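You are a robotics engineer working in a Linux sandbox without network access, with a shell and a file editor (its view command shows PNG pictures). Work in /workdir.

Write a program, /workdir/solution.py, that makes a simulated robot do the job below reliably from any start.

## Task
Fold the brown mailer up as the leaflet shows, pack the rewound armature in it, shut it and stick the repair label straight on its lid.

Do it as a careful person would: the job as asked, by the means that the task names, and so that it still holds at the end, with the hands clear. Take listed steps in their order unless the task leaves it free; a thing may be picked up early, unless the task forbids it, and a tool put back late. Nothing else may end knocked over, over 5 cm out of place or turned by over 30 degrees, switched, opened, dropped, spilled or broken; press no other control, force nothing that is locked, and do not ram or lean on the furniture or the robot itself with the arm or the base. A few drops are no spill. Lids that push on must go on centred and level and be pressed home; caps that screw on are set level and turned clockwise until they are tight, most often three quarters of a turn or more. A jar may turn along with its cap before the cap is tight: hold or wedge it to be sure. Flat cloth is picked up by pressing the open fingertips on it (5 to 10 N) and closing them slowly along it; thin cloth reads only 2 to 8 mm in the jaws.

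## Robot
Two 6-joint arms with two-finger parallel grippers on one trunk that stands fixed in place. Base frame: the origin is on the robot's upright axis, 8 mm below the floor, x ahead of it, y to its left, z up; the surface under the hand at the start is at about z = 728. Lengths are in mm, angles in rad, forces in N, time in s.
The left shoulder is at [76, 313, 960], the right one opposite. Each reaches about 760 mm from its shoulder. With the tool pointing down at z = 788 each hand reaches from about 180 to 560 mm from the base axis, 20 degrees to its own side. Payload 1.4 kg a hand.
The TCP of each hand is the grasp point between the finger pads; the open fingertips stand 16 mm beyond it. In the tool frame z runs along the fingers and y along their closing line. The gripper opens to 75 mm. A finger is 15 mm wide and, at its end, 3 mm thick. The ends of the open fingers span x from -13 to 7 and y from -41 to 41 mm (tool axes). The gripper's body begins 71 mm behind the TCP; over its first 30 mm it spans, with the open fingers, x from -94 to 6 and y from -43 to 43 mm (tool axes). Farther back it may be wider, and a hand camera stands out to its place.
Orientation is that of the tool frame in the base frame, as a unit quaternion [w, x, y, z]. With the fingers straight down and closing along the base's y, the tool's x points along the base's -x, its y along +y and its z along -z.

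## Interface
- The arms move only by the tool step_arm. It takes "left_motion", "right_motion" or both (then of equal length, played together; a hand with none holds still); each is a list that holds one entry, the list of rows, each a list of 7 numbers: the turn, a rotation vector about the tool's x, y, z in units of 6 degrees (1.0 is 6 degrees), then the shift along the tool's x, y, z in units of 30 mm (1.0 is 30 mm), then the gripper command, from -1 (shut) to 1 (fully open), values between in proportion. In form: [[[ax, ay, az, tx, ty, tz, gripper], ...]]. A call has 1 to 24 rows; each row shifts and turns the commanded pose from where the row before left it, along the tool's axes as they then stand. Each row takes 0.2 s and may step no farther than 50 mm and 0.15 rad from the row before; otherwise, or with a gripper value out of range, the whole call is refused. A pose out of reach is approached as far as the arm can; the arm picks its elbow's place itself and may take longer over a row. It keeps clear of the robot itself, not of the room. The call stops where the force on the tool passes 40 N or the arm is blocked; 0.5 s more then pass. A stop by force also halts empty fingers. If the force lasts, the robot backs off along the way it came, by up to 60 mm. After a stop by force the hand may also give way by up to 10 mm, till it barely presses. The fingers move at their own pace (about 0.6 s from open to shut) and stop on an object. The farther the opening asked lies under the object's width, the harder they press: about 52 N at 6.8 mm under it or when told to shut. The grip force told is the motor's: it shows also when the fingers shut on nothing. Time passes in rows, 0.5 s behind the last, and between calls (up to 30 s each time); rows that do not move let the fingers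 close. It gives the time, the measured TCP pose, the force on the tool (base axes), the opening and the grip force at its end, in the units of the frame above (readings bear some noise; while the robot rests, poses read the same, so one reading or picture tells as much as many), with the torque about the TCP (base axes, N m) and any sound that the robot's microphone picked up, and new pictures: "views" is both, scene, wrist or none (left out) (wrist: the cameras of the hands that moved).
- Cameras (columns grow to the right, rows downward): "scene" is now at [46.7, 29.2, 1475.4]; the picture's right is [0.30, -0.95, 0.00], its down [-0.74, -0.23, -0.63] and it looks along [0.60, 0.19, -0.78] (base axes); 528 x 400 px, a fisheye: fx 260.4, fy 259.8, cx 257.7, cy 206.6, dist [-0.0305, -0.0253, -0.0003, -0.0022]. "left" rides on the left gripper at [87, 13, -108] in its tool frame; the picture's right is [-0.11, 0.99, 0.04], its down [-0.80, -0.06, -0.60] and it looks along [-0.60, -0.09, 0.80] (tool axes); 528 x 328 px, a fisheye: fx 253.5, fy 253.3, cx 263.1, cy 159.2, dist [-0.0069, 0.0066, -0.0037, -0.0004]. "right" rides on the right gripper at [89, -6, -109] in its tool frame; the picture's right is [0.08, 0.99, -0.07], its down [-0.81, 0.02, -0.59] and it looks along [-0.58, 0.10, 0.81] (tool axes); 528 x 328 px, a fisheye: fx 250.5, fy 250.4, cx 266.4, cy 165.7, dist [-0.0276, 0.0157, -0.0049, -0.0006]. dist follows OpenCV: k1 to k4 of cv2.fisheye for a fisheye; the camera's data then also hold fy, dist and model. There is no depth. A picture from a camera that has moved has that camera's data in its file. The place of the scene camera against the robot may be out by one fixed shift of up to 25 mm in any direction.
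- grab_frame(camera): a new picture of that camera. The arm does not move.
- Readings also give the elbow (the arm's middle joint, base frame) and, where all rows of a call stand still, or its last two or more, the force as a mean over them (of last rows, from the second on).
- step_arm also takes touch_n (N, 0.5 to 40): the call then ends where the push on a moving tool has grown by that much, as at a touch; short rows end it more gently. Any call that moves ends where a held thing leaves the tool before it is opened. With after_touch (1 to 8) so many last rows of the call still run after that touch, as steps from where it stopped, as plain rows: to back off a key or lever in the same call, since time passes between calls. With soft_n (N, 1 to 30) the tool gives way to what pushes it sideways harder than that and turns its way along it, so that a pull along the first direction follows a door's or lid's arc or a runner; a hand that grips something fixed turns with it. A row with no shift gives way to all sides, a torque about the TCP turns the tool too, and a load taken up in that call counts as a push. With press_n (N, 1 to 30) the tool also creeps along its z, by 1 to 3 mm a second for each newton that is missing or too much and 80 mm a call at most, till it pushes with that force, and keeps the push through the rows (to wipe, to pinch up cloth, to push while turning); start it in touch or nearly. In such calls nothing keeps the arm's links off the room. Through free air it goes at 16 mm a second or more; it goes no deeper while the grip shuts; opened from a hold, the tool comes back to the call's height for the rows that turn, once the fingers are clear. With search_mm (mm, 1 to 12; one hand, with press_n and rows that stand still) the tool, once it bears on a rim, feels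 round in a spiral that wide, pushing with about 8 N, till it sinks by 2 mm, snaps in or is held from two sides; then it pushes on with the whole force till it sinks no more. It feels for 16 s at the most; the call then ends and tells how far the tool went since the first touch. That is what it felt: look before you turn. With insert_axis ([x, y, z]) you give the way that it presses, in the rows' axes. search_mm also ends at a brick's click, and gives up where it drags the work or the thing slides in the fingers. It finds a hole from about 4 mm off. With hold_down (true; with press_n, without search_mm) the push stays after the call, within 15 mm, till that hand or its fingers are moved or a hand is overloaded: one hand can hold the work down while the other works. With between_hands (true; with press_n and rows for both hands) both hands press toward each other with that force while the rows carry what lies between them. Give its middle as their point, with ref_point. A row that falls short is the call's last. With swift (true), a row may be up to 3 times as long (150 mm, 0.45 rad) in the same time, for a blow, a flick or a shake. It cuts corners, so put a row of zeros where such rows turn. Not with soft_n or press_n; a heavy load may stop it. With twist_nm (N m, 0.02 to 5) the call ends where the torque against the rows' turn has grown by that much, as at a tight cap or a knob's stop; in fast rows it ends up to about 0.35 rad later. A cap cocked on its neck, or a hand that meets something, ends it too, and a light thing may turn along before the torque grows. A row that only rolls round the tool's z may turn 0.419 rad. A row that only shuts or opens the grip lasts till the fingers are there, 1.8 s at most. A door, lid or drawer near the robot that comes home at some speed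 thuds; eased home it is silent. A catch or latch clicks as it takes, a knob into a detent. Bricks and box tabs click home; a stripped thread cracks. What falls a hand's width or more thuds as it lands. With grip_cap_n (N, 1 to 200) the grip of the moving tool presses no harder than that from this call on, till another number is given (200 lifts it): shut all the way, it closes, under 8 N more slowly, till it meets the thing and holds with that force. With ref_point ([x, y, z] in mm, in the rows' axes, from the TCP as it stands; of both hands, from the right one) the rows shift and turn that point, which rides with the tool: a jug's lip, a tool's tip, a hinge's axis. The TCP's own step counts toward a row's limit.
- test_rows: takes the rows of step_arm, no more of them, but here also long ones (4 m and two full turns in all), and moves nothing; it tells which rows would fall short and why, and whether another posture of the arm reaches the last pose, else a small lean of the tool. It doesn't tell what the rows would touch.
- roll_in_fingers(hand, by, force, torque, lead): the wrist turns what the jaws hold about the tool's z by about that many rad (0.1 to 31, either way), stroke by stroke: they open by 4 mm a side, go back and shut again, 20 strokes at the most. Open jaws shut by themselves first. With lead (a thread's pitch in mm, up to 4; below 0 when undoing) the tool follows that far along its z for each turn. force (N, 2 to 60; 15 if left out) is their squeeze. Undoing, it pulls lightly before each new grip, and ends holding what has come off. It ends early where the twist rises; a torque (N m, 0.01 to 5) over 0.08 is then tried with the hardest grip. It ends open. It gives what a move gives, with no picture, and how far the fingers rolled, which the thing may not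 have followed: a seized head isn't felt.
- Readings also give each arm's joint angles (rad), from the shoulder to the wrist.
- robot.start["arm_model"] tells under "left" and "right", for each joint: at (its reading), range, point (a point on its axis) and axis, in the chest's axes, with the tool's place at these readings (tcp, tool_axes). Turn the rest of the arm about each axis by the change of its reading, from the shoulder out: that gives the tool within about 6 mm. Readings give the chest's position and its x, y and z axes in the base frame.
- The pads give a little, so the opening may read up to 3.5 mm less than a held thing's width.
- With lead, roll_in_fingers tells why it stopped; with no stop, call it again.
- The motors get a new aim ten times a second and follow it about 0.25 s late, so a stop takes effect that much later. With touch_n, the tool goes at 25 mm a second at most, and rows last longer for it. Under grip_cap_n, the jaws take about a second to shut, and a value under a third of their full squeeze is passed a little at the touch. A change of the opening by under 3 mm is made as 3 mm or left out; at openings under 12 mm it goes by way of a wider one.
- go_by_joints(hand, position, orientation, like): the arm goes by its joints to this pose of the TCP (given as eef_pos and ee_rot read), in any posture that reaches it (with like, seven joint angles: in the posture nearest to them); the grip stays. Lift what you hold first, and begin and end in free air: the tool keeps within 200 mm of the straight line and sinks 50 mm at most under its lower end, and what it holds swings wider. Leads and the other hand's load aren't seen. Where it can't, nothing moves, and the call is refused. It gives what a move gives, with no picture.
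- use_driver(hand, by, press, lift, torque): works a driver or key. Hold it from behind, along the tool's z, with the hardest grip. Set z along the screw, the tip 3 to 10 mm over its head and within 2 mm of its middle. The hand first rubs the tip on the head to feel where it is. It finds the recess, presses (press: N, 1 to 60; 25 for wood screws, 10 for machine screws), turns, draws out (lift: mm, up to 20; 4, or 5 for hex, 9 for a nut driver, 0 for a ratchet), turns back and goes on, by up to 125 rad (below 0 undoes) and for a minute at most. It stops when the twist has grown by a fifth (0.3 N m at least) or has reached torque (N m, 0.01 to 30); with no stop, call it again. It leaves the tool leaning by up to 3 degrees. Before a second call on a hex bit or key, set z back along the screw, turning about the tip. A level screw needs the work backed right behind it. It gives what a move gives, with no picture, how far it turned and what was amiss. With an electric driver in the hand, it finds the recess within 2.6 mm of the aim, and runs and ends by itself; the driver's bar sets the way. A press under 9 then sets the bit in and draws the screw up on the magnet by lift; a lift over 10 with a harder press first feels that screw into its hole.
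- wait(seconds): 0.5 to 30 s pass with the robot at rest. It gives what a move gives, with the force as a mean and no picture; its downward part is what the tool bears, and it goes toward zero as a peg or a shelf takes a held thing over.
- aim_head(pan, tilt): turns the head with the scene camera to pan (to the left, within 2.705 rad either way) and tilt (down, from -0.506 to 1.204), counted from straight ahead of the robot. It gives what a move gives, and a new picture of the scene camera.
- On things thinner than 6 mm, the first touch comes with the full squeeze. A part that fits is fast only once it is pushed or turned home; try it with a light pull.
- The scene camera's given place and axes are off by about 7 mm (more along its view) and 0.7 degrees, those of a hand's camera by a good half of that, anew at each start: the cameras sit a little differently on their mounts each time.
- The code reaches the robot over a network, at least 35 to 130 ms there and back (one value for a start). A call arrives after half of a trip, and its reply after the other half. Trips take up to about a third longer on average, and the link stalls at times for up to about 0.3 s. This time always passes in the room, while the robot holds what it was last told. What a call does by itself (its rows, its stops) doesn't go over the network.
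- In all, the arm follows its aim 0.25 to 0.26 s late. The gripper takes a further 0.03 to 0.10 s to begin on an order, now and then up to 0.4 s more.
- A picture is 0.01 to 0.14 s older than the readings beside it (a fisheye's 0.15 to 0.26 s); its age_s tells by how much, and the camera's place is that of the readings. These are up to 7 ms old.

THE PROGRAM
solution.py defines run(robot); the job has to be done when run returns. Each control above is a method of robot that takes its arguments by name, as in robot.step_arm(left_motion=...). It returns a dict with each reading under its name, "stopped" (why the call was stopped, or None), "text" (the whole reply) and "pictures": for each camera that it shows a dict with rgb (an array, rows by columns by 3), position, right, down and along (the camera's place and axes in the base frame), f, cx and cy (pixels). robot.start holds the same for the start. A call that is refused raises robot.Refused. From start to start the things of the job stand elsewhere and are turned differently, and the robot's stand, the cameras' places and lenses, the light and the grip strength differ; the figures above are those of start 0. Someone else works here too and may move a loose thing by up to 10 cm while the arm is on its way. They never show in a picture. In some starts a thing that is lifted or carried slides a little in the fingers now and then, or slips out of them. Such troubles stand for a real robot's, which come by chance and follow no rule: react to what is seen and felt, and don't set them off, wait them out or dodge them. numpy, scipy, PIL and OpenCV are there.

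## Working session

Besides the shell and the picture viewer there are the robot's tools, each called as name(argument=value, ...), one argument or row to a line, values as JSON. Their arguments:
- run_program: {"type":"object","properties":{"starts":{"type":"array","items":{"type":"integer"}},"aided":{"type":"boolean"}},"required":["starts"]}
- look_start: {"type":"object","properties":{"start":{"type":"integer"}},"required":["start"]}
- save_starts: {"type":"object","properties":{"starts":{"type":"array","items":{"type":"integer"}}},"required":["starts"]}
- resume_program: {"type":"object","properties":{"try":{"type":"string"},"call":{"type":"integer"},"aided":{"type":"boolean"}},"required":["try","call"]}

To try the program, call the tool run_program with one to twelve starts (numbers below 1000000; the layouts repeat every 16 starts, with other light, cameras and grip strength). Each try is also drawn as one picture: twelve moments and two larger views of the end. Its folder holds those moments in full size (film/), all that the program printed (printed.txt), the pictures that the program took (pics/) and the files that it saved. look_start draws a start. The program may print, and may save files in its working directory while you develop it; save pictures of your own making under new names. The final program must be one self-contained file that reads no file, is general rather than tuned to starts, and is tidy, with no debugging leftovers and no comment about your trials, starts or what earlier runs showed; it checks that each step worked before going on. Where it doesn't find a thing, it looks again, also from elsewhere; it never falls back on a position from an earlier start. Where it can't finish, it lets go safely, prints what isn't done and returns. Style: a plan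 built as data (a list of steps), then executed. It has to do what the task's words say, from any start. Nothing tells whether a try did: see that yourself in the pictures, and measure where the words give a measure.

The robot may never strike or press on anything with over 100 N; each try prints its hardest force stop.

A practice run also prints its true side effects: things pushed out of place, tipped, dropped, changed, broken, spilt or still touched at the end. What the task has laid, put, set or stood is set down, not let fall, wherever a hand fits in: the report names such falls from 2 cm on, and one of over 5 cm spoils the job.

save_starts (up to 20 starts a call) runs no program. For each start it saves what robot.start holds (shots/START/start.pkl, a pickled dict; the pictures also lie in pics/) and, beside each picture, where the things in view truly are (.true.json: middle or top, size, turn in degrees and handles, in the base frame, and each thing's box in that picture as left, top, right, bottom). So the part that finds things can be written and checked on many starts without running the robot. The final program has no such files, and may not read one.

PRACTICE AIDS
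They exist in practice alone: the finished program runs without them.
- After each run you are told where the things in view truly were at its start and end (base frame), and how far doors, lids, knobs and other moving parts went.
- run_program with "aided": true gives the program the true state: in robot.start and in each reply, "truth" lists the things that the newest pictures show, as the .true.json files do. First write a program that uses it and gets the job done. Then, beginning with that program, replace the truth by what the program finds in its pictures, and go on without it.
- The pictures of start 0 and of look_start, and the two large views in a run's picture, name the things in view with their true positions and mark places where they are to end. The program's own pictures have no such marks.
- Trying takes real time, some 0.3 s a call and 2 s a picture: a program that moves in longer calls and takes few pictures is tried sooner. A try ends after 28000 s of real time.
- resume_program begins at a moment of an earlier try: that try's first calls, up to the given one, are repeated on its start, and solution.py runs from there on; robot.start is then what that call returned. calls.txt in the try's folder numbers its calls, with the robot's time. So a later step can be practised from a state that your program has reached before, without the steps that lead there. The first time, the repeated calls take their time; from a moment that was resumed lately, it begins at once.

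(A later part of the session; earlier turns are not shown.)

```bash
cd /workdir && cat src/a_base.py src/b_arm.py
```

```text
"""Fold a roll-end mailer, pack an armature in it, shut it and label its lid.

Lengths are in mm, forces in N; angles are in degrees unless they are joint angles or rotation vectors.
The mailer's own frame has its origin on the bench under the middle of its floor, x along its length,
y toward the lid and z up.
"""
import math
import re
from collections import namedtuple
from functools import cached_property

import cv2
import numpy as np
from scipy import ndimage
from scipy.optimize import least_squares

X, Y, Z = np.eye(3)
ZERO = np.zeros(3)


class Trouble(Exception):
    """A step did not work."""


# ---------------------------------------------------------------- geometry

def vec(*values):
    return np.array(values, float)


def norm(v):
    return float(np.linalg.norm(v))


def unit(v):
    return np.asarray(v, float) / norm(v)


def sin(degrees):
    return math.sin(math.radians(degrees))


def cos(degrees):
    return math.cos(math.radians(degrees))


def bearing(v):
    return math.degrees(math.atan2(v[1], v[0]))


def wrap(degrees, period=360.0):
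    return (degrees + period / 2) % period - period / 2


def rotation(rotvec):
    return cv2.Rodrigues(np.asarray(rotvec, float))[0]


def rotvec(matrix):
    """Rotation vector of a matrix, exact also for very small turns."""
    half = vec(matrix[2, 1] - matrix[1, 2], matrix[0, 2] - matrix[2, 0], matrix[1, 0] - matrix[0, 1]) / 2
    sine, cosine = norm(half), (np.trace(matrix) - 1) / 2
    if cosine < -0.9:
        return cv2.Rodrigues(np.ascontiguousarray(matrix))[0].ravel()
    return half * math.atan2(sine, cosine) / sine if sine > 1e-12 else half


def turn(axis, degrees):
    return rotation(unit(axis) * math.radians(degrees))


class Pose:
    """A frame: its origin p and its axes, the columns of R."""

    def __init__(self, p=ZERO, R=np.eye(3)):
        self.p, self.R = np.array(p, float), np.array(R, float)

    def __call__(self, points):
        return np.asarray(points, float) @ self.R.T + self.p

    def __mul__(self, other):
        return Pose(self(other.p), self.R @ other.R)

    def inverse(self):
        return Pose(-self.R.T @ self.p, self.R.T)

    def nudged(self, twist):
        """Turned about its origin by twist[:3] and shifted by twist[3:]."""
        return Pose(self.p + twist[3:], rotation(twist[:3]) @ self.R)

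    def twist_to(self, other):
        return np.r_[rotvec(other.R @ self.R.T), other.p - self.p]

    def toward(self, other, share):
        return self.nudged(share * self.twist_to(other))

    @property
    def yaw(self):
        return bearing(self.R[:, 0])


def flat_pose(x, y, z, yaw):
    return Pose((x, y, z), turn(Z, yaw))


def hinge(point, axis, degrees):
    """The motion of turning about a line."""
    R = turn(axis, degrees)
    return Pose(np.asarray(point, float) - R @ point, R)


# ---------------------------------------------------------------- the arms

TIP = vec(0, 0, 16)                                  # the fingertips, from the TCP
FINGER = np.array([(x, y, z) for z, xs, ys in ((3, (-14, 8), (-2, 6)), (-87, (-94, 8), (-2, 34))) for x in xs for y in ys])
HAND_CORNERS = np.array([(x, y, z) for x, half, z in ((6, 43, -87), (-94, 43, -87), (6, 43, -117), (-94, 43, -117),
                                                      (105, 25, -110), (105, 25, -145)) for y in (-half, half)])
HAND_HULL = np.vstack([ZERO, HAND_CORNERS[:4] / 3, HAND_CORNERS[:4] * 2 / 3, HAND_CORNERS])
SPRINGS = vec(80, 80, 80, 10, 10, 10) * 1000         # N mm per rad
STICTION = np.radians([0.15, 0.33, 0.25, 0.23, 0.32, 0.2])
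ELBOW_BENT = vec(-9, -9, 0.6, -9, -9, -9)            # a straighter arm is too inexact
LINK_MASSES = vec(1.47, 0.98, 0.47, 0.4, 0.6)
# How far each term of an arm's error is expected to be from nothing.
ERROR_TERMS = {
    "zero": vec(0.01, 0.015, 0.015, 0.06, 0.05, 0.05),
    "sag": vec(0.001, 0.002, 0.002, 0.006, 0.006, 0.006),
    "play": vec(0.001, 0.001, 0.001, 0.003, 0.003, 0.004),
    "shift": vec(15, 15, 15),
    "stand": vec(0.008, 0.008, 0.004, 3, 3, 3),
    "camera": vec(0.006, 0.006, 0.006, 3, 3, 3),
}

# The robot refuses to bring these balls (x, y, z from the fingertips, radius) onto the edge of its own chest plate.
HAND_BALLS = np.array([(2, 0, -13, 55), (100, 0, -141, 54), (-31, 0, -94, 97), (-50, 0, -250, 90)])
PLATE_X, PLATE_Z = 125.0, (801.0, 848.0)

# Where the fingertips are to be, the force that they are to exert there, their opening, and a torque (N mm).
Aim = namedtuple("Aim", "pose force gap torque", defaults=(ZERO, None, ZERO))


def between(a, b, share):
    return Aim(a.pose.toward(b.pose, share), *(u + share * (v - u) for u, v in zip(a[1:], b[1:])))


def rows_between(a, b, speed):
    twist, force = a.pose.twist_to(b.pose), b.force - a.force
    way = max(norm(twist[3:] + 1.5 * force), 240 * norm(twist[:3]), abs(b.gap - a.gap))
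    return max(1, math.ceil(way / (0.2 * speed)), math.ceil(norm(force) / 3))


def subdivided(goals, speed):
    """The aims, row by row, that take the arms through the goals."""
    last, steps = {arm: arm.aim for arm in goals[0]}, []
    for goal in goals:
        goal = {arm: aim._replace(gap=last[arm].gap) if aim.gap is None else aim for arm, aim in goal.items()}
        count = max(rows_between(last[arm], aim, speed) for arm, aim in goal.items())
        steps += [{arm: between(last[arm], aim, (k + 1) / count) for arm, aim in goal.items()} for k in range(count)]
        last = goal
    return steps


def clear_of_plate(pose):
    x, _, z = pose(HAND_BALLS[:, :3]).T
    return (np.hypot(np.maximum(x - PLATE_X, 0), z - np.clip(z, *PLATE_Z)) > HAND_BALLS[:, 3]).all()


class Arm:
    """Kinematics of one arm, with the errors between its readings and where it truly is."""

    def __init__(self, name, start):
        model = start["arm_model"][name]
        used = [i for i, (low, high) in enumerate(model["range"]) if high > low]
        chest = vec(*start["chest position"])
        self.name, self.used = name, used
        self.side = 1 if name == "left" else -1
        self.rest = vec(*model["at"])[used]
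        self.low, self.high = np.array(model["range"])[used].T
        self.points = np.array(model["point"])[used] + chest
        self.axes = np.array([unit(model["axis"][i]) for i in used])
        u, _, v = np.linalg.svd(np.array(model["tool_axes"]).T)
        self.tool = Pose(model["tcp"] + chest, u @ v) * Pose(TIP)
        self.errors = {key: 0 * spread for key, spread in ERROR_TERMS.items()}
        self.q = self.rest.copy()
        self.read(start)
        self.command = self.reading
        self.aim = Aim(self.pose, ZERO, 75.0)
        self.aim_q = self.q.copy()
        self.lead = np.zeros(6)
        self.trim = np.zeros(6)

    def chain(self, q):
        """Joint points, joint axes and the fingertips' pose by the maker's model."""
        R, t, points, axes = np.eye(3), ZERO, [], []
        for point, axis, angle in zip(self.points, self.axes, q - self.rest):
            points.append(R @ point + t)
            axes.append(R @ axis)
            R = R @ rotation(axis * angle)
            t = points[-1] - R @ point
        return np.array(points), np.array(axes), Pose(t, R) * self.tool

    def jacobian(self, q):
        points, axes, tip = self.chain(q)
        return np.c_[axes, np.cross(axes, tip.p - points)].T

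    def posture(self, q):
        """What the errors depend on: gravity's torque on each joint and the joints' rates per shift of the tool."""
        points, axes, tip = self.chain(q)
        middles = np.vstack([(points[1:4] + points[2:5]) / 2, points[5], tip((-40, 0, -96))])
        moments = np.array([LINK_MASSES[max(j - 1, 0):] @ (middles[max(j - 1, 0):] - points[j]) for j in range(6)])
        torque = 0.00981 * (axes[:, 1] * moments[:, 0] - axes[:, 0] * moments[:, 1])
        return torque, np.linalg.pinv(np.c_[axes, np.cross(axes, tip.p - points)].T)[:, 3:]

    def true_pose(self, q, errors=None, posture=None):
        """Where the fingertips truly are at the joint readings q."""
        e = errors or self.errors
        torque, rates = posture or self.posture(q)
        tip = self.chain(q + e["zero"] + e["sag"] * torque + e["play"] * np.tanh(torque / 0.05))[2]
        # The shift fades where the arm is nearly stretched.
        shift = e["shift"] * min(1.0, 0.1 / (np.abs(rates @ e["shift"]).max() + 1e-9))
        lean = rotation(e["stand"][:3])
        return Pose(self.points[0] + lean @ (tip.p - self.points[0]) + e["stand"][3:] + shift, lean @ tip.R)

    def solve(self, pose, q, true=True):
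        """Joint readings near q that give the pose, and whether they do. Out of reach, the tool leans."""
        weights = vec(40, 40, 40, 1, 1, 1)
        low, high = (np.maximum(self.low + 0.04, ELBOW_BENT), self.high - 0.04) if true else (-9.0, 9.0)
        for _ in range(40):
            twist = (self.true_pose(q) if true else self.chain(q)[2]).twist_to(pose)
            if norm(twist * weights) < 0.005:
                break
            J = self.jacobian(q) * weights[:, None]
            for _ in range(3):
                step = np.linalg.solve(J.T @ J + 4 * np.eye(6), J.T @ (twist * weights))
                J[:, ((q <= low) & (step < 0)) | ((q >= high) & (step > 0))] = 0
            last, q = q, np.clip(q + step * min(1.0, 0.3 / np.abs(step).max()), low, high)
            if np.abs(q - last).max() < 1e-5:
                break
        return q, norm(twist[:3]) < 0.01 and norm(twist[3:]) < 1.0

    def solve_afresh(self, pose):
        """The same, with the hand turned either way."""
        return max((self.solve(pose, vec(0, 0.5, 1.5, 1, 1.57, spin)) for spin in (-1.5, 1.5)), key=lambda found: found[1])

    def read(self, reply):
        w, *xyz = reply[self.name + "_ee_rot"]
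        R = rotation(unit(xyz) * 2 * math.atan2(norm(xyz), w))
        self.reading = Pose(reply[self.name + "_eef_pos"], R) * Pose(TIP)
        self.q = self.solve(self.reading, vec(*reply[self.name + "_joint angles"])[self.used], true=False)[0]
        self.gap = reply[self.name + "_grip_width"]
        self.pose = self.true_pose(self.q)

    def fingers(self):
        return [self.pose((FINGER + Y * self.gap / 2) * (1, side, 1)) for side in (1, -1)]

    def links(self):
        """The corners of boxes around the hand and the links."""
        joints = [*self.chain(self.q)[0][1:], self.pose(-140 * Z)]
        cube = 45 * np.array([(x, y, z) for x in (-1, 1) for y in (-1, 1) for z in (-1, 1)])
        return [np.vstack([self.pose(HAND_CORNERS[:8]), *self.fingers()]),
                *(np.vstack([a + cube, b + cube]) for a, b in zip(joints, joints[1:]))]

    def set_errors(self, errors):
        self.errors = errors
        self.pose = self.true_pose(self.q)
        self.aim = self.aim._replace(pose=self.true_pose(self.aim_q))

    def push(self):
        """The force that the joints' springs put on the fingertips."""
        strain = self.solve(self.command, self.q, true=False)[0] - self.q
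        levers = self.jacobian(self.q)[3:].T / SPRINGS[:, None]
        return np.linalg.lstsq(levers, strain, rcond=None)[0]

    def row_to(self, aim):
        """Make aim the arm's aim; gives the row that commands it."""
        for lean in range(0, 40, 2):
            q, reached = self.solve(Pose(aim.pose.p, turn(Y, lean) @ aim.pose.R), self.aim_q)
            strain = self.jacobian(q).T @ np.r_[aim.torque, aim.force] / SPRINGS
            if clear_of_plate(self.chain(q + strain)[2]):
                break
        if not reached or lean: unreached(self, aim, q, lean)  # DEV
        self.lead = np.clip(self.lead + 2 * (q - self.aim_q), -STICTION, STICTION)
        self.trim = self.trim * math.exp(-norm(q - self.aim_q) / 0.15)
        self.aim, self.aim_q = aim, q
        strained = np.clip(q + self.lead + self.trim + strain, self.low + 0.01, self.high - 0.01)
        step = self.command.inverse() * self.chain(strained)[2]
        step = Pose(TIP) * step * Pose(-TIP)
        spin = rotvec(step.R)
        share = min(1.0, 0.149 / (norm(spin) + 1e-9), 49.5 / (norm(step.p) + 1e-9))
        self.command = self.command * Pose(-TIP) * Pose(share * step.p, rotation(share * spin)) * Pose(TIP)
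        return [float(v) for v in (*(share * spin / math.radians(6)), *(share * step.p / 30), aim.gap / 37.5 - 1)]


class Rig:
    """Both arms, moved by aims."""

    def __init__(self, robot):
        self.robot = robot
        self.left, self.right = self.arms = [Arm(name, robot.start) for name in ("left", "right")]
        self.heard = ""

    def take(self, reply):
        for arm in self.arms:
            arm.read(reply)
        self.heard += reply["text"]
        return reply

    def move(self, aims, speed=150.0, pause=0, **options):
        """Take each arm through its list of aims; the lists are played together."""
        paths = {arm: [path] if isinstance(path, Aim) else list(path) for arm, path in aims.items()}
        steps = subdivided([{arm: path[min(k, len(path) - 1)] for arm, path in paths.items()}
                            for k in range(max(map(len, paths.values())) + pause)], speed)
        stops = 0
        while steps:
            rows = {arm.name + "_motion": [[arm.row_to(step[arm]) for step in steps[:24]]] for arm in steps[0]}
            reply = self.take(self.robot.step_arm(**rows, **options))
            if not reply["stopped"] and "short by" not in reply["text"]:
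                steps = steps[24:]
                continue
            stopped(reply)  # DEV
            stops += 1
            kept = {arm: arm.aim for arm in self.arms}
            for arm in self.arms:
                self.jump(arm, arm.pose)
            # A jolt passes, and a flap that springs from the closing jaws is reported like a lost load.
            passing = re.search(r"row (\d+).*(left the tool|passed its limit)", reply["stopped"] or "")
            if not passing or stops > 2:
                raise Trouble("an arm was stopped on its way")
            steps = subdivided([{**kept, **step} for step in steps[int(passing.group(1)):] or steps[-1:]], 0.7 * speed)

    def grip(self, arm, squeeze):
        """Shut the fingers with that force, and wait until they have come to rest."""
        for _ in range(4):
            before = arm.gap
            self.move({arm: arm.aim._replace(gap=0)}, 400, grip_cap_n=squeeze)
            if arm.gap < CARD or before - arm.gap < 0.5:
                return

    def jump(self, arm, pose):
        """Go a short way by the joints; the command is then known exactly."""
        q, _ = arm.solve(pose, arm.q)
        command = arm.chain(q)[2]
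        spin = rotvec(command.R)
        quaternion = [math.cos(norm(spin) / 2), *(unit(spin) * math.sin(norm(spin) / 2))]
        like = np.zeros(7)
        like[arm.used] = q
        self.take(self.robot.go_by_joints(hand=arm.name, position=command(-TIP).tolist(),
                                          orientation=[float(v) for v in quaternion], like=like.tolist()))
        arm.command, arm.aim_q, arm.aim = command, q, Aim(pose, ZERO, arm.aim.gap)
        arm.lead, arm.trim = np.zeros(6), np.zeros(6)

    def swing(self, arm, aim):
        """Go to an aim that is far round from the last one, with all joints turning evenly."""
        first, last = arm.aim_q, arm.solve_afresh(aim.pose)[0]
        way = [Pose(arm.aim.pose.toward(aim.pose, share).p, arm.true_pose(first + share * (last - first)).R)
               for share in np.linspace(0.125, 0.875, 7)]
        self.move({arm: [*map(Aim, way), aim]}, 200)

    def settle(self, *arms, within=0.8, tries=4):
        """In free air, trim the commands until the fingertips are at their aims."""
        for _ in range(tries):
            off = [arm for arm in arms if norm(arm.pose.p - arm.aim.pose.p) > within]
            if not off:
                return
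            for arm in off:
                arm.trim = np.clip(arm.trim + 0.7 * (arm.aim_q - arm.q), -0.03, 0.03)
            self.move({arm: arm.aim for arm in off})


def hand(heading, pitch=0.0, roll=0.0):
    """Axes of a hand that points down. Its camera looks toward heading; pitch swings the fingertips
    forward, roll swings them to the left."""
    return turn(Z, heading) @ turn(X, roll) @ turn(Y, -pitch) @ np.diag([-1.0, 1.0, -1.0])
```

```bash
cd /workdir && cat src/c_mailer.py src/d_vision.py src/e_track.py
```

```text
# ---------------------------------------------------------------- the mailer

CARD = 3.0                                           # thickness
FRONT_Y, BACK_Y, LID_Y, TUCK_Y, END_Y = -46.4, 46.4, 105.4, 195.2, 247.4
WING_X, EAR_X, OUTER_X, TOP_X, INNER_X, END_X = 87.0, 95.0, 98.2, 157.3, 164.0, 221.5
WALL = 58.5                                          # from a wall's crease to its upper edge

# A panel hangs on its parent by a crease through point along axis. Its outline runs clockwise in the flat blank.
Panel = namedtuple("Panel", "parent point axis outline")


def mirrored(outline):
    return [(-x, y) for x, y in reversed(outline)]


def make_panels():
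    def whole(half):
        return half + mirrored(half)

    panels = {
        "floor": Panel(None, (0, 0), X, whole([(OUTER_X, BACK_Y), (OUTER_X, FRONT_Y)])),
        "front": Panel("floor", (0, FRONT_Y), -X,
                       whole([(EAR_X, FRONT_Y), (EAR_X, -104.8), (11, -104.8), (8, -97.5), (2, -94.3)])),
        "back": Panel("floor", (0, BACK_Y), X, whole([(EAR_X, LID_Y), (EAR_X, BACK_Y)])),
        "lid": Panel("back", (0, LID_Y), X, whole([(WING_X, TUCK_Y), (WING_X, LID_Y)])),
        "tuck": Panel("lid", (0, TUCK_Y), X,
                      whole([(60, END_Y), (69, 245.5), (76, 241), (81, 234), (83, 226), (83, TUCK_Y)])),
    }
    right = {
        "outer": ("floor", OUTER_X, [(OUTER_X, 48), (TOP_X, 48), (TOP_X, -48), (OUTER_X, -48)]),
        "top": ("outer", TOP_X, [(TOP_X, 44), (INNER_X, 44), (INNER_X, -44), (TOP_X, -44)]),
        "inner": ("top", INNER_X, [(INNER_X, 43.8), (END_X, 41.5), (END_X, -41.5), (INNER_X, -43.8)]),
        "front ear": ("front", EAR_X, [(EAR_X, -49.5), (133, -49.5), (136.5, -53), (136.5, -87.5), (111, -102.3),
                                       (EAR_X, -103)]),
        "back ear": ("back", EAR_X, [(EAR_X, 103), (111, 102.3), (136.5, 87.5), (136.5, 53), (133, 49.5),
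                                     (EAR_X, 49.5)]),
        "wing": ("lid", WING_X, [(WING_X, 187.5), (137, 171), (137, 146), (129, 134.5), (119, 123.5), (108, 115),
                                 (97, 110), (WING_X, 108)]),
    }
    for side in (1, -1):
        for name, (parent, x, outline) in right.items():
            panels[name, side] = Panel((parent, side) if parent in right else parent, (side * x, 0), -side * Y,
                                       outline if side > 0 else mirrored(outline))
    return panels


PANELS = make_panels()


def panel_poses(folds):
    """For each panel the motion that takes it from the flat blank to its place; folds holds the creases' angles."""
    poses = {None: Pose()}
    for name, panel in PANELS.items():
        poses[name] = poses[panel.parent] * hinge((*panel.point, CARD / 2), panel.axis, folds.get(name, 0.0))
    del poses[None]
    return poses


def outline_marks(outline, step):
    """Points along a clockwise outline, and their outward normals."""
    corners, points, normals = np.c_[outline, np.zeros(len(outline))], [], []
    for a, b in zip(corners, np.roll(corners, -1, axis=0)):
        count = int(norm(b - a) // step)
        points += [a + (b - a) * (k + 0.5) / count for k in range(count)]
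        normals += [unit(np.cross(Z, b - a))] * count
    return np.array(points), np.array(normals)


def edge_marks(name):
    """The marks of a panel in the flat blank, and which of them lie on a free edge."""
    points, normals = outline_marks(PANELS[name].outline, 4)
    free = [all(cv2.pointPolygonTest(np.float32(panel.outline), (float(x), float(y)), False) < 0
                for panel in PANELS.values()) for x, y, _ in points + 4 * normals]
    return points + CARD / 2 * Z, normals, np.array(free)


MARKS = {name: edge_marks(name) for name in PANELS}
BLANK_POINTS = np.vstack([points[free] for points, _, free in MARKS.values()])
BLANK_NORMALS = np.vstack([normals[free] for _, normals, free in MARKS.values()])


# ---------------------------------------------------------------- pictures

class View:
    """A picture, and the pose (right, down, along) of the camera that took it."""

    def __init__(self, picture):
        self.rgb = np.ascontiguousarray(picture["rgb"])
        self.smooth = cv2.GaussianBlur(self.rgb.astype(np.float32), (0, 0), 0.6)
        self.focus, self.middle = vec(picture["f"], picture["fy"]), vec(picture["cx"], picture["cy"])
        self.lens = np.r_[np.asarray(picture["dist"])[::-1], 1.0]
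        u, _, v = np.linalg.svd(np.c_[picture["right"], picture["down"], picture["along"]])
        self.pose = self.told = Pose(picture["position"], u @ v)
        self.fingers, self.links = [], []                          # the corners of what of the robot is in view

    def project(self, points, pose=None):
        pose = pose or self.pose
        local = (np.asarray(points, float) - pose.p) @ pose.R
        across = np.hypot(local[..., 0], local[..., 1]) + 1e-9
        angle = np.arctan2(across, local[..., 2])
        radius = angle * np.polyval(self.lens, np.minimum(angle, 1.3) ** 2)
        return self.middle + self.focus * local[..., :2] * (radius / across)[..., None]

    def rays(self, pixels):
        flat = (np.asarray(pixels, float) - self.middle) / self.focus
        angle = radius = np.linalg.norm(flat, axis=-1, keepdims=True) + 1e-9
        for _ in range(12):
            angle = radius / np.polyval(self.lens, np.minimum(angle, 1.3) ** 2)
        return np.concatenate([flat * np.sin(angle) / radius, np.cos(angle)], axis=-1) @ self.pose.R.T

    def on_level(self, pixels, z):
        rays = self.rays(pixels)
        return self.pose.p + rays * (z - self.pose.p[2]) / rays[..., 2:]

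    def sample(self, pixels, image=None):
        pixels = np.asarray(pixels, np.float32)
        return cv2.remap(self.smooth if image is None else image, pixels[..., 0], pixels[..., 1], cv2.INTER_LINEAR)

    @cached_property
    def tints(self):
        """For each pixel how much warmer (red over blue) and redder (red over green) it is than the robot's grey,
        which shows at the foot of every picture, and how much lighter than the green bench."""
        red, green, blue = np.moveaxis(np.log(self.smooth + 4), 2, 0)
        grey = np.s_[-30:, red.shape[1] // 2 - 50:red.shape[1] // 2 + 50]
        warm, red = (tint - np.median(tint[grey]) for tint in (red - blue, red - green))
        return warm, red, green - np.median(green[greenest(red)])


def greenest(red):
    return red <= max(-0.15, np.percentile(red, 2))


# Evidence of a stuff in a view: 1 where it shows, -1 where it does not.

def all_of(*tests):
    return np.float32(np.clip(np.minimum.reduce(tests), -1, 1))


def card(view):
    """About 0 on the dark hands, which may hide the card."""
    warm, red, light = view.tints
    brown = all_of((warm - 0.22) / 0.08, (red + 0.06) / 0.08)
    return np.where((red > -0.13) & (light < -0.45) & (brown < 0), 0.1 * brown, brown)


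def not_bench(view):
    return all_of((view.tints[1] + 0.12) / 0.08)


def copper(view):
    warm, red, _ = view.tints
    return all_of((warm - 0.35) / 0.25, (red - 0.1) / 0.2)


def colourless(view):
    warm, red, _ = view.tints
    return all_of((0.55 - red / np.median(red[greenest(red)])) / 0.25, (0.27 - warm) / 0.08)


def paper(view):
    return all_of((view.tints[2] + 0.05) / 0.2, colourless(view))


def slate(view):
    return all_of((-0.1 - view.tints[2]) / 0.12, colourless(view))


def dark_grey(view):
    _, red, light = view.tints
    return all_of((-0.3 - light) / 0.15, (red + 0.2) / 0.08)


def peak_of(scores):
    """For each row the place of its highest score, between the columns, and whether that is a true peak."""
    best = scores.argmax(axis=1)
    rows, k = np.arange(len(best)), np.clip(best, 1, scores.shape[1] - 2)
    before, at, after = scores[rows, k - 1], scores[rows, k], scores[rows, k + 1]
    return k + np.clip((before - after) / (2 * (before - 2 * at + after) - 1e-9), -0.5, 0.5), k == best


def across_edges(view, pose, points, normals, along):
    """The pixels of edge points and the unit directions in the picture that lead outward across the edge."""
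    pixels = view.project(points, pose)
    tangents = view.project(points + along, pose) - pixels
    across = np.c_[-tangents[:, 1], tangents[:, 0]] / (np.linalg.norm(tangents, axis=1, keepdims=True) + 1e-9)
    outward = ((view.project(points + normals, pose) - pixels) * across).sum(axis=1)
    return pixels, across * np.sign(outward)[:, None]


# A camera's pose in the mailer's frame, the weights of a twist away from it, and the share of the outline found.
Sighting = namedtuple("Sighting", "pose weights found")


def sight_blank(view, box, doubt=(0.1, 0.1, 0.1, 30, 30, 30)):
    """Fit the camera's pose to the outline of the flat blank, which is expected at box."""
    pose = guess = box.inverse() * view.pose
    _, red, light = view.tints
    layers = np.dstack([card(view), not_bench(view), np.float32(np.expm1(red + 0.05) * np.exp(light))])
    for reach in (20, 12, 7, 4, 3):
        # An edge that faces the camera shows down to the bench; any other ends at the card's top.
        facing = ((pose.p - BLANK_POINTS) * BLANK_NORMALS).sum(axis=1) > 0
        points = BLANK_POINTS + np.where(facing, -CARD / 2, CARD / 2)[:, None] * Z
        pixels, across = across_edges(view, pose, points, BLANK_NORMALS, np.cross(BLANK_NORMALS, Z))
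        steps = np.arange(-reach - 3, reach + 3.01, 0.5)
        profiles = view.sample(pixels[:, None] + steps[None, :, None] * across[:, None], layers)
        brown, other, tint = np.moveaxis(profiles, 2, 0)
        card_to_bench = (brown[:, :-12] > 0.2) & (other[:, 12:] < -0.2)
        scores = np.where(card_to_bench, tint[:, 4:-8] - tint[:, 8:-4], 0)
        place, good = peak_of(scores)
        good &= scores.max(axis=1) > 0.06
        edges = (pixels + (steps[6] + 0.5 * place)[:, None] * across)[good]

        def misses(twist):
            moved = pose.nudged(twist)
            return np.r_[((view.project(points[good], moved) - edges) * across[good]).sum(axis=1),
                         guess.twist_to(moved) / doubt]

        fit = least_squares(misses, np.zeros(6), loss="cauchy", f_scale=max(0.5, reach / 5),
                            x_scale=(0.01, 0.01, 0.01, 2, 2, 2))
        pose = pose.nudged(fit.x)
    spread = 0.3 * np.linalg.pinv(fit.jac.T @ fit.jac) + np.diag(vec(0.0015, 0.0015, 0.0015, 0.4, 0.4, 0.4) ** 2)
    return Sighting(pose, np.linalg.cholesky(np.linalg.inv(spread)).T, np.sum(abs(fit.fun[:-6]) < 1) / len(points))


# One look at the blank by a hand's camera: the joint readings, the camera's told place on the hand, what it saw.
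Shot = namedtuple("Shot", "arm q mount sighting")


def mounted(tip, mount, error):
    return tip * mount.nudged(error)


def fit_errors(arms, shots, box):
    """The blank's pose and the arms' errors that explain the shots, and the misfit that is left."""
    spreads = np.concatenate(list(ERROR_TERMS.values()))
    cuts = np.cumsum([len(spread) for spread in ERROR_TERMS.values()])[:-1]
    postures = [shot.arm.posture(shot.q) for shot in shots]

    def unpack(x):
        errors = {arm: dict(zip(ERROR_TERMS, np.split(part * spreads, cuts)))
                  for arm, part in zip(arms, np.split(x[4:], len(arms)))}
        return flat_pose(*(np.r_[box.p, box.yaw] + x[:4] * (20, 20, 10, 3))), errors

    def misses(x):
        place, errors = unpack(x)
        out = [x]
        for (arm, q, mount, sighting), posture in zip(shots, postures):
            camera = mounted(arm.true_pose(q, errors[arm], posture), mount, errors[arm]["camera"])
            out.append(sighting.weights @ sighting.pose.twist_to(place.inverse() * camera))
        return np.concatenate(out)

    fit = least_squares(misses, np.zeros(4 + len(arms) * len(spreads)), loss="soft_l1", f_scale=2.0, max_nfev=12)
    fit_errors.last = fit, unpack  # DEV
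    return *unpack(fit.x), float(np.sqrt(np.mean(fit.fun[len(fit.x):] ** 2)))


# ---------------------------------------------------------------- following the mailer while it is folded

NAMES = list(PANELS)
CORNERS = [np.array([(x, y, z) for x, y in panel.outline for z in (0, CARD)]) for panel in PANELS.values()]
EDGE_POINTS, EDGE_NORMALS, EDGE_FREE = (np.concatenate(part) for part in zip(*MARKS.values()))
EDGE_OWNERS = np.concatenate([np.full(len(points), k) for k, (points, _, _) in enumerate(MARKS.values())])
HALF = 260                                           # half the side of the maps below, at 1 mm a cell


def panel_map():
    cells = np.full((2 * HALF, 2 * HALF), 255, np.uint8)
    for k, panel in enumerate(PANELS.values()):
        cv2.fillPoly(cells, [np.int32(np.round(panel.outline)) + HALF], k)
    return cells


PANEL_MAP = panel_map()


class CloseUp:
    """A view redrawn without the lens's bend, centred on a point, with 1 mm to a pixel at that point."""

    def __init__(self, view, point, stuff=card):
        along = unit(point - view.pose.p)
        right = unit(np.cross(view.pose.R[:, 1], along))
        self.pose = Pose(view.pose.p, np.c_[right, np.cross(along, right), along])
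        self.focus = max(150.0, norm(point - view.pose.p))
        self.weight = min(1.0, 300 / self.focus)
        rows, columns = np.mgrid[-HALF:HALF, -HALF:HALF]
        pixels = view.project(self.pose(np.dstack([columns, rows, np.full(rows.shape, self.focus)])))
        self.evidence = view.sample(pixels, stuff(view))
        for corners in view.fingers:
            hidden = cv2.convexHull(np.int32(np.clip(self.project(corners), -9999, 9999)))
            cv2.fillConvexPoly(self.evidence, hidden, 0)
        self.inner = np.float32(ndimage.minimum_filter(self.evidence, 7) > 0)
        self.shade = view.sample(pixels, np.log(view.smooth[..., :2].sum(axis=2) + 30))

    def project(self, points):
        local = (points - self.pose.p) @ self.pose.R
        return HALF + self.focus * local[..., :2] / np.maximum(local[..., 2:], 10)

    def outline_score(self, slabs):
        """How much more card than background the slabs cover."""
        mask = np.zeros(self.evidence.shape, np.uint8)
        for corners in slabs:
            cv2.fillConvexPoly(mask, cv2.convexHull(np.int32(16 * self.project(corners))), 1, shift=4)
        return cv2.mean(self.evidence, mask)[0] * cv2.countNonZero(mask)

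    def edge_score(self, origins, axes):
        """How well the panels' visible edges lie on changes of shade within the card."""
        R, eye = axes[EDGE_OWNERS], self.pose.p
        points = origins[EDGE_OWNERS] + np.einsum("nij,nj->ni", R, EDGE_POINTS)
        outward, face = np.einsum("nij,nj->ni", R, EDGE_NORMALS), R[:, :, 2]
        rays = points - eye
        corner = -np.sign((rays * outward).sum(axis=1) * (rays * face).sum(axis=1))
        points = points + (CARD / 2 * corner * EDGE_FREE)[:, None] * face
        eyes, flat_rays = np.einsum("kij,ki->kj", axes, eye - origins)[:, None], (points - eye) @ axes
        share = (CARD / 2 - eyes[..., 2]) / (flat_rays[..., 2] + 1e-9)
        x, y = (np.clip(eyes[..., k] + share * flat_rays[..., k] + HALF + 0.5, 0, 2 * HALF - 1).astype(int)
                for k in (0, 1))
        seen = ~((PANEL_MAP[y, x] == np.arange(len(axes))[:, None]) & (share > 0) & (share < 0.98)).any(axis=0)
        pixels = self.project(points[seen])
        tangents = self.project(points[seen] + np.cross(outward[seen], face[seen])) - pixels
        lengths = np.linalg.norm(tangents, axis=1) + 1e-6
        across = 1.2 * np.c_[-tangents[:, 1], tangents[:, 0]] / lengths[:, None]
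        sides = np.float32([pixels + across, pixels - across])
        shade, inner = (cv2.remap(image, sides, None, cv2.INTER_LINEAR) for image in (self.shade, self.inner))
        step = (np.tanh(abs(shade[0] - shade[1]) / 0.15) - 0.25) * inner.min(axis=0)
        return float(step @ np.minimum(lengths, 1.0))


def climb(score, best, low, high, steps):
    """The values between low and high that score best: by sweeps, then by a cloud of trials that shrinks."""
    for k in 2 * list(range(len(best))):
        trials = np.tile(best, (int((high[k] - low[k]) / steps[k]) + 2, 1))
        trials[1:, k] = np.linspace(low[k], high[k], len(trials) - 1)
        best = max(trials, key=score)
    dice, spread = np.random.default_rng(0), np.diag((0.6 * steps) ** 2)
    for _ in range(12):
        trials = dice.multivariate_normal(best, spread, 24)
        elite = np.array(sorted(trials, key=score)[-5:])
        spread = 0.6 * spread + 0.4 * (elite - best).T @ (elite - best) / len(elite)
        best = elite.mean(axis=0)
    return best


def likeness(close_ups, box, folds):
    poses = [box * pose for pose in panel_poses(folds).values()]
    slabs = [pose(corners) for pose, corners in zip(poses, CORNERS)]
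    origins, axes = np.array([pose.p for pose in poses]), np.array([pose.R for pose in poses])
    return sum(view.weight * (view.outline_score(slabs) + 10 * view.edge_score(origins, axes)) for view in close_ups)


def fit_mailer(views, box, folds, ranges, reach=12.0):
    """The mailer's pose and folds that explain the views best; ranges names the creases that may have moved."""
    close_ups = [CloseUp(view, box((0, 10, 45))) for view in views]

    def unpack(x):
        return flat_pose(x[-3], x[-2], box.p[2], x[-1]), {**folds, **dict(zip(ranges, x))}

    place, slack = vec(*box.p[:2], box.yaw), vec(reach, reach, 3 + reach / 4)
    low, high = np.array([*ranges.values(), *zip(place - slack, place + slack)]).T
    guess = np.clip(vec(*(folds.get(name, 0) for name in ranges), *place), low, high)
    steps = vec(*[3] * len(ranges), *np.maximum(slack / 12, (3, 3, 1.5)))
    return unpack(climb(lambda x: likeness(close_ups, *unpack(x)), guess, low, high, steps))
```

```bash
cd /workdir && cat src/f_things.py src/g_job.py src/h_place.py
```

```text
# ---------------------------------------------------------------- finding the things

CELL = 4.0
GRID = np.dstack(np.meshgrid(np.arange(0, 900, CELL), np.arange(-760, 760, CELL), indexing="ij"))
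FEEDER_HEIGHT = 75.0
CORE = 18.0                                          # the armature's greatest radius


def oblong(x0, x1, half_width):
    return [(x0, half_width), (x1, half_width), (x1, -half_width), (x0, -half_width)]


LABEL = oblong(-33, 33, 35)                          # x leads from the label's foot to its head
FEEDER = oblong(-9, 109, 60)                         # in the label's frame

# How a thing looks from above: its height, the least fit that counts, and patches of
# (stuff, weight, outlines, outlines left out).
Look = namedtuple("Look", "height least patches")
BLANK_LOOK = Look(CARD, 0.25, [(card, 1.0, [panel.outline for panel in PANELS.values()], [])])
ARMATURE_LOOK = Look(CORE, 0.55, [
    (not_bench, 0.1, [oblong(-40, 38, 13), oblong(38, 58, 7)], []),
    (not_bench, -0.4, [oblong(-95, 95, 36)], [oblong(-50, 45, 23), oblong(45, 66, 17), oblong(-80, 80, 11)]),
    (dark_grey, 0.2, [oblong(-24, 20, 10), oblong(43, 56, 5)], []),
    (copper, -0.1, [oblong(-18, 14, 10)], []),
    (copper, 0.2, [oblong(-40, -31, 9), oblong(27, 36, 9)], [])])
LABEL_LOOK = Look(FEEDER_HEIGHT, 0.72, [
    (paper, 0.4, [oblong(-28, 28, 30)], []),
    (slate, 0.4, [oblong(-5, 105, 56)], [oblong(-40, 40, 42)]),
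    (not_bench, -0.2, [oblong(0, 130, 100)], [oblong(-40, 115, 80)])])


def top_view(view, image, z):
    return view.sample(view.project(np.dstack([GRID, np.full(GRID.shape[:2], z)])), image)


def paint(shape, outlines, origin):
    """A mask of the outlines on a grid of cells whose first one lies at origin."""
    mask = np.zeros(shape, np.uint8)
    for outline in outlines:
        cv2.fillPoly(mask, [np.int32(16 * (np.array(outline)[:, :2] - origin)[:, ::-1] / CELL)], 1, shift=4)
    return mask


def cells_near(point, radius):
    return np.linalg.norm(GRID - point[:2], axis=2) < radius


def spot(view, look, level, region, yaws=range(-180, 180, 5)):
    """The pose within a region of cells at which a thing best fits the view, and how well, from -1 to 1."""
    height, _, patches = look
    half = int(max(norm(corner) for patch in patches for outline in patch[2] for corner in outline) / CELL) + 1
    seen = np.ones(view.rgb.shape[:2], np.float32)
    for corners in view.links + view.fingers:
        cv2.fillConvexPoly(seen, cv2.convexHull(np.int32(view.project(corners))), 0)
    maps = {stuff: np.pad(top_view(view, seen * stuff(view), level + height), half) for stuff, *_ in patches}
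    found = []
    for yaw in yaws:
        scores = np.where(region, 0.0, -2.0)
        for stuff, weight, *outlines in patches:
            inside, left_out = (paint([2 * half + 1] * 2, [outline @ turn(Z, -yaw)[:2, :2] for outline in part],
                                      -half * CELL) for part in outlines)
            mask = np.float32(inside > left_out)
            scores = scores + cv2.matchTemplate(maps[stuff], mask, cv2.TM_CCORR) * weight / mask.sum()
        cell = np.unravel_index(scores.argmax(), scores.shape)
        found.append((flat_pose(*GRID[cell], level, yaw), scores[cell]))
    return max(found, key=lambda item: item[1])


class Bench:
    """Where the bench is, and how far each place on it is from the things that are not to be touched."""

    def __init__(self, view, box, armature, label):
        self.level = box.p[2]
        green = ndimage.binary_opening(top_view(view, not_bench(view), self.level) < -0.3, iterations=2)
        loose = self.cover([box(corners[::2]) for corners in CORNERS] + [laid(armature, oblong(-80, 80, 25))])
        free = ndimage.binary_closing(green | ndimage.binary_dilation(loose, iterations=5), iterations=4)
        parts = ndimage.label(free)[0]
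        top = self.cover([cv2.convexHull(np.float32(GRID[green & (parts == np.median(parts[loose]))]))[:, 0]])
        self.support = CELL * ndimage.distance_transform_edt(top)
        standing = ndimage.binary_opening(top & ~free, iterations=5)
        standing |= self.cover([laid(label, FEEDER), laid(label, LABEL)])
        self.clearance = CELL * ndimage.distance_transform_edt(~standing)

    def room_for(self, poses):
        """How far a hand at these poses keeps from the things that stand on the bench."""
        points = np.vstack([pose(HAND_HULL) for pose in poses])
        return self.least(self.clearance, points[points[:, 2] < self.level + FEEDER_HEIGHT + 20])

    @staticmethod
    def cover(outlines):
        return paint(GRID.shape[:2], outlines, GRID[0, 0]) > 0

    @staticmethod
    def least(field, points):
        cells = (np.atleast_2d(points)[:, :2] - GRID[0, 0]) / CELL
        return ndimage.map_coordinates(field, cells.T, order=1, mode="nearest").min()


def laid(pose, outline):
    return pose([(x, y, 0) for x, y in outline])


# ---------------------------------------------------------------- what the robot knows, and how it looks

NEAREST = 190.0                                      # nearer than this, the robot's plate hides the bench
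CLEAR = 120.0                                        # above the bench, over all that lies or stands on it

# Places from which to search: the left hand's (the right one's is mirrored), and the head's pan and tilt.
LOOKOUTS = [((260, 440, 1000), 0.0, 1.05), ((290, 290, 1000), 0.0, 1.05), ((380, 440, 960), 0.0, 0.9)]

# Heading, pitch and roll of the right hand (the left one's are mirrored), and its distance from the blank.
FEW_SHOTS = [(0, 0, 10, 170), (45, 30, 0, 150), (95, 15, -10, 130), (0, 10, 40, 150)]
MANY_SHOTS = [(0, 0, 0, 130), (0, -10, 20, 100), (-35, 0, 35, 130), (0, 0, 55, 170), (0, 25, 45, 160), (0, 30, 0, 110),
              (45, 45, 0, 140), (45, 0, 0, 95), (95, 10, -30, 115), (95, 25, 0, 105), (95, 55, 0, 165),
              (130, 20, -35, 130)]


def require(condition, complaint):
    if not condition:
        raise Trouble(complaint)


def reaching(arm, point, axes):
    """The axes for a hand at point, leant outward if that is far off and inward if it is near the plate."""
    out = (point - 240 * axes[:, 2] - arm.points[0]) * (1, 1, 0)
    return turn(np.cross(out, Z), max(0, norm(out) - 440) / 4.2) @ turn(Y, np.clip((260 - point[0]) / 3, 0, 25)) @ axes


class Job(Rig):
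    """The robot and its knowledge of the things."""

    def __init__(self, robot):
        super().__init__(robot)
        self.level = robot.start["chest position"][2] - 240.0      # a guess until the hands' cameras have seen it
        self.head = Pose()                                         # from the scene camera's told pose to its true one
        self.box = self.armature = self.label = self.bench = None
        self.sideways = self.facing = None                         # the two poses at which the mailer is worked
        self.label_held = None                                     # the hand's pose on the label that it holds
        self.folds = {}
        self.lid_bent = 0.0                                        # how far the lid's crease has been bent yet
        self.within_reach = (cells_near(self.left.points[0], 690) | cells_near(self.right.points[0], 690)) \
            & (GRID[..., 0] > NEAREST)

    def view(self, arm=None):
        """A new picture by that arm's camera, or else by the scene camera."""
        name = arm.name if arm else "scene"
        view = View(self.robot.grab_frame(camera=name)["pictures"][name])
        if arm:
            view.pose = mounted(arm.pose, arm.reading.inverse() * view.told, arm.errors["camera"])
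            view.fingers = arm.fingers()
        else:
            view.pose = self.head * view.told
            view.links = self.left.links() + self.right.links()
        return view

    def travel(self, aims, speed=220.0):
        """Take arms to their aims by a way that is clear of the things on the bench."""
        def raised(aim):
            return Aim(Pose(np.maximum(aim.pose.p, (-np.inf, -np.inf, self.level + CLEAR)), aim.pose.R), ZERO, aim.gap)

        self.move({arm: [raised(arm.aim), raised(aim), aim] for arm, aim in aims.items()}, speed)

    def touch_down(self, aims, force=2.5):
        """Lower arms onto the bench at their aims; gives for each how far above its aim it came to rest."""
        self.move({arm: aim._replace(force=-force * Z) for arm, aim in aims.items()}, 30)
        return {arm: float(np.clip(arm.pose.p[2] - aim.pose.p[2], -8, 8)) for arm, aim in aims.items()}

    def parked(self, arm):
        gap = 0 if arm is self.right and self.label_held else 75
        return Aim(Pose((330, arm.side * 330, self.level + 175), hand(-arm.side * 15)), gap=gap)

    def park(self, *arms):
        self.travel({arm: self.parked(arm) for arm in arms})

    def let_go(self):
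        """Ease off, open the fingers and draw both hands back."""
        for arm in 2 * self.arms:
            try:
                if arm.pose.p[2] < self.level + 170 or abs(arm.pose.p[1]) < 300:
                    eased = Aim(arm.pose, ZERO, min(75.0, arm.gap + 20) if arm.gap > 1 else 0.0)
                    self.move({arm: [eased._replace(gap=None), eased, Aim(arm.pose * Pose(-80 * Z))]}, 80, grip_cap_n=200)
                    self.park(arm)
            except (Trouble, self.robot.Refused):
                continue

    def search(self, *looks):
        """A view from above that shows all these things, and their poses."""
        for (x, y, z), pan, tilt in LOOKOUTS:
            self.travel({arm: Aim(Pose((x, arm.side * y, z), hand(-arm.side * 30)), gap=75) for arm in self.arms})
            self.take(self.robot.aim_head(pan=pan, tilt=tilt))
            view = self.view()
            found = [spot(view, look, self.level, self.within_reach) for look in looks]
            note("search", [round(float(score), 2) for _, score in found])  # DEV
            if all(score > look.least for (_, score), look in zip(found, looks)):
                return view, *(pose for pose, _ in found)
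        raise Trouble("a thing was not found on the bench")

    def survey(self):
        """Find the flat blank, the armature, the label and the free room on the bench."""
        view, self.box, self.armature, self.label = self.search(BLANK_LOOK, ARMATURE_LOOK, LABEL_LOOK)
        self.box = fit_mailer([view], self.box, {}, {})[0]
        self.bench = Bench(view, self.box, self.armature, self.label)

    def find_blank(self):
        view = self.view()
        box, score = spot(view, BLANK_LOOK, self.level, cells_near(self.box.p, 250))
        require(score > 0.2, "the blank was lost from sight")
        self.box = fit_mailer([view], box, {}, {})[0]
        return view

    def look(self, arms, ranges):
        self.fit([self.view(arm) for arm in (None, *arms)], ranges)

    def fit(self, views, ranges):
        """Learn the mailer's pose, and the angles of the creases in ranges."""
        roughly = fit_mailer(views, self.box, self.folds, {}, reach=120)[0]
        start = roughly if moved_by(roughly, self.box) > 14 else self.box
        self.box, self.folds = fit_mailer(views, start, self.folds, ranges)
        report(self, " look")  # DEV

    def calibrate(self, looks):
        """Look at the flat blank from several sides, to learn where it and the hands truly are."""
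        self.find_blank()
        shots, before = [], self.box
        target = before((0, 20, 0))
        target[0] = np.clip(400, target[0] - 50, target[0] + 90)
        for arm in self.arms:
            for heading, pitch, roll, distance in looks:
                pose = Pose(target, hand(-arm.side * heading, pitch, -arm.side * roll)) * Pose(-distance * Z)
                self.move({arm: Aim(pose, gap=75)}, 200, pause=2)
                view = self.view(arm)
                box, score = spot(view, BLANK_LOOK, self.level, cells_near(before.p, 80), before.yaw + vec(-5, 0, 5))
                shot = Shot(arm, arm.q, arm.reading.inverse() * view.told, sight_blank(view, box))
                if shot.sighting.found > 0.15:
                    shots.append(shot)
            self.park(arm)
            require(sum(shot.arm is arm for shot in shots) > 0.6 * len(looks), "the blank was not seen well")
        view = self.find_blank()
        require(moved_by(before, self.box) < 6, "the blank was moved")
        box, errors, misfit = fit_errors(self.arms, shots, self.box)
        note("calib", len(shots), misfit)  # DEV
        require(misfit < 4, "the views of the blank do not agree")
        self.head = box * sight_blank(view, self.box, (0.01, 0.01, 0.01, 12, 12, 12)).pose * view.told.inverse()
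        self.box, self.level = box, box.p[2]
        for arm in self.arms:
            arm.set_errors(errors[arm])


def moved_by(a, b):
    """How far the ends of the mailer are apart in two poses."""
    return norm(a.p - b.p) + 2 * abs(wrap(a.yaw - b.yaw))


# ---------------------------------------------------------------- making room

MIDDLE = vec(0, 22, 0)                               # of the flat blank, which lies within 232 of it
RING = [(245 * cos(angle), 22 + 245 * sin(angle)) for angle in range(0, 360, 5)]


def dots(x0, x1, y0, y1):
    return [(x, y) for x in np.linspace(x0, x1, 15) for y in np.linspace(y0, y1, 15)]


# The long walls are folded with the lid to the robot's left, all else with the lid away from it. For each:
# the handiest pose, the room needed among things that stand, and the room needed among things that lie.
Station = namedtuple("Station", "x y yaw room low_room")
SIDEWAYS = Station(352, -45, -14, RING + dots(-90, 130, -290, -100), RING + dots(-40, 90, 240, 295))
FACING = Station(395, 10, -84, dots(-325, 325, -95, 95) + dots(-200, 200, 95, 150), dots(-285, 285, -90, 110))


def best_place(job, station):
    """The pose nearest to the station's own that has room."""
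    def cost(pose):
        short = min(15, job.bench.least(job.bench.clearance, laid(pose, station.room)))
        loose = min(60, job.bench.least(job.bench.support, pose.p))
        return norm((pose.p[:2] - station[:2]) * (2.5, 1)) - 40 * short - 10 * loose

    return min((flat_pose(station.x + dx, station.y + dy, job.level, station.yaw)
                for dx in range(-30, 41, 10) for dy in range(-150, 181, 10)), key=cost)


def wake(job):
    for arm in job.arms:
        job.jump(arm, Pose(arm.pose.p + 5 * Z, arm.pose.R))
    job.survey()


def learn_roughly(job):
    job.calibrate(FEW_SHOTS)


def learn_exactly(job):
    job.calibrate(MANY_SHOTS)


def clear_way(job):
    """Choose where to fold, and set the armature aside if it lies there."""
    job.survey()
    job.sideways, job.facing = best_place(job, SIDEWAYS), best_place(job, FACING)
    note("places", job.sideways.p, job.facing.p)  # DEV
    sweep = np.vstack([job.box(BLANK_POINTS), laid(job.sideways, SIDEWAYS.low_room)])
    used = job.bench.cover([cv2.convexHull(np.float32(points[:, :2]))[:, 0]
                            for points in (sweep, laid(job.facing, FACING.low_room))])
    room = CELL * ndimage.distance_transform_edt(~used)
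    axis = [(x, 0) for x in range(-80, 81, 20)]
    if job.bench.least(room, laid(job.armature, axis)) > CORE:
        return
    room = np.minimum.reduce([room, job.bench.clearance, job.bench.support])

    def cost(pose):
        free = min(45, job.bench.least(room, laid(pose, axis)))
        return norm(pose.p - job.armature.p) + abs(pose.p[0] - 370) + 0.5 * abs(wrap(pose.yaw - 90, 180)) - 50 * free

    aside = min((flat_pose(x, y, job.level, yaw) for x in range(290, 520, 20) for y in range(-560, 561, 20)
                 for yaw in (-45, 0, 45, 90)), key=cost)
    note("aside", aside.p, aside.yaw, job.bench.least(room, laid(aside, axis)))  # DEV
    set_armature_aside(job, aside)


def notch_pairs(sense):
    """Opposite notches of the blank's outline, for the left and the right hand, by which it turns in that sense."""
    pairs = [[(141, -53, 0), (-141, 53, 0)], [(0, -99, 0), (92, 192, 0)],
             [(141, -53, 0), (-92, 192, 0)], [(-141, -53, 0), (92, 192, 0)]]
    return [np.array(pair[::order]) * (sense, 1, 1) for pair in pairs for order in (1, -1)]


def with_lead_in(way):
    """The pairs of a way, and a wider pair before and after it."""
    first, last = (pair + 18 * np.outer((1, -1), unit(pair[0] - pair[1])) for pair in way[[0, -1]])
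    return np.array([first, *way, last])


def sliding(job, arm, points):
    """The poses of a hand on a way along the bench, turned so that it keeps clear, and by how much it does."""
    choices = []
    for heading in (15, -25, 55, 90):
        poses = [Pose(point, reaching(arm, point, turn(X, -12 * arm.side) @ hand(-arm.side * heading))) for point in points]
        choices.append((poses, job.bench.room_for(poses)))
        if choices[-1][1] > 35:
            break
    return max(choices, key=lambda choice: choice[1])


def plan_slide(job, goal):
    """The ways of both hands' fingertips, as rows of pairs of points, that bring the blank nearest to goal."""
    start = job.box * Pose(MIDDLE)
    twist = start.twist_to(goal * Pose(MIDDLE))
    pairs = notch_pairs(math.copysign(1, twist[2]))
    if norm(twist[3:]) > 50:                                     # there is room to turn it only at the goal
        twist[:3], pairs = 0, notch_pairs(1) + notch_pairs(-1)

    def ways(notches, share):
        return np.array([start.nudged(part * twist)(notches - MIDDLE) for part in np.linspace(0, share, 9)])

    def merit(choice):
        way = ways(*choice)
        points = way.reshape(-1, 3)
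        room = min(sliding(job, arm, with_lead_in(way)[:, k])[1] for k, arm in enumerate(job.arms))
        margins = (job.bench.least(job.bench.support, points) - 25, 3 * (room - 20),
                   540 - np.linalg.norm((way - [arm.points[0] for arm in job.arms])[..., :2], axis=2).max(),
                   (way[:, 0, 1] - way[:, 1, 1]).min() - 215, points[:, 0].min() - 235)
        return 30 * choice[1] + np.minimum(margins, 0).sum() + 0.01 * min(margins)

    return ways(*max(((notches, share) for notches in pairs for share in np.linspace(0.15, 1, 18)), key=merit))


def slide_blank(job, goal):
    """Set the shut fingertips on the bench in two opposite notches of the blank, and carry it along between them."""
    way = plan_slide(job, goal)
    ways = {arm: sliding(job, arm, with_lead_in(way)[:, k])[0][1:-1] for k, arm in enumerate(job.arms)}

    def beside(arm, k, off=0.0, height=0.0, down=0.0, inward=0.0, onward=0.0):
        pose = ways[arm][k]
        out = unit((pose.p - way[k].mean(axis=0)) * (1, 1, 0))
        force = onward * unit(np.gradient([each.p for each in ways[arm]], axis=0)[k]) - inward * out - down * Z
        return Aim(Pose(off * out + height * Z) * pose, force, 0)

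    job.travel({arm: beside(arm, 0, 18, 25) for arm in job.arms})
    for arm, rise in job.touch_down({arm: beside(arm, 0, 18) for arm in job.arms}, 4).items():
        ways[arm] = [Pose(rise * Z) * pose for pose in ways[arm]]
    job.move({arm: [beside(arm, 0, down=4, inward=4),
                    *(beside(arm, k, down=4, inward=3, onward=2.5) for k in range(len(way)))] for arm in job.arms}, 70)
    line = unit(way[-1, 0] - way[-1, 1])
    for _ in range(3):                                           # friction holds the soft wrists back
        lags = np.array([(arm.aim.pose.p - arm.pose.p) * (1, 1, 0) for arm in job.arms])
        lags -= np.outer((lags - lags.mean(axis=0)) @ line, line)
        if max(map(norm, lags)) < 4:
            break
        job.move({arm: arm.aim._replace(force=arm.aim.force + lag / max(5, norm(lag) / 2.5))
                  for arm, lag in zip(job.arms, lags)})
    job.move({arm: [beside(arm, -1, 8), beside(arm, -1, 14, 25)] for arm in job.arms}, 70)
    job.park(*job.arms)


def turn_sideways(job):
    for tolerance in range(10, 32, 2):
        job.find_blank()
        note(*job.box.p[:2].astype(int), int(job.box.yaw))  # DEV
        if moved_by(job.box, job.sideways) < tolerance:
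            return
        slide_blank(job, job.sideways)
    raise Trouble("the blank could not be slid into place")
```

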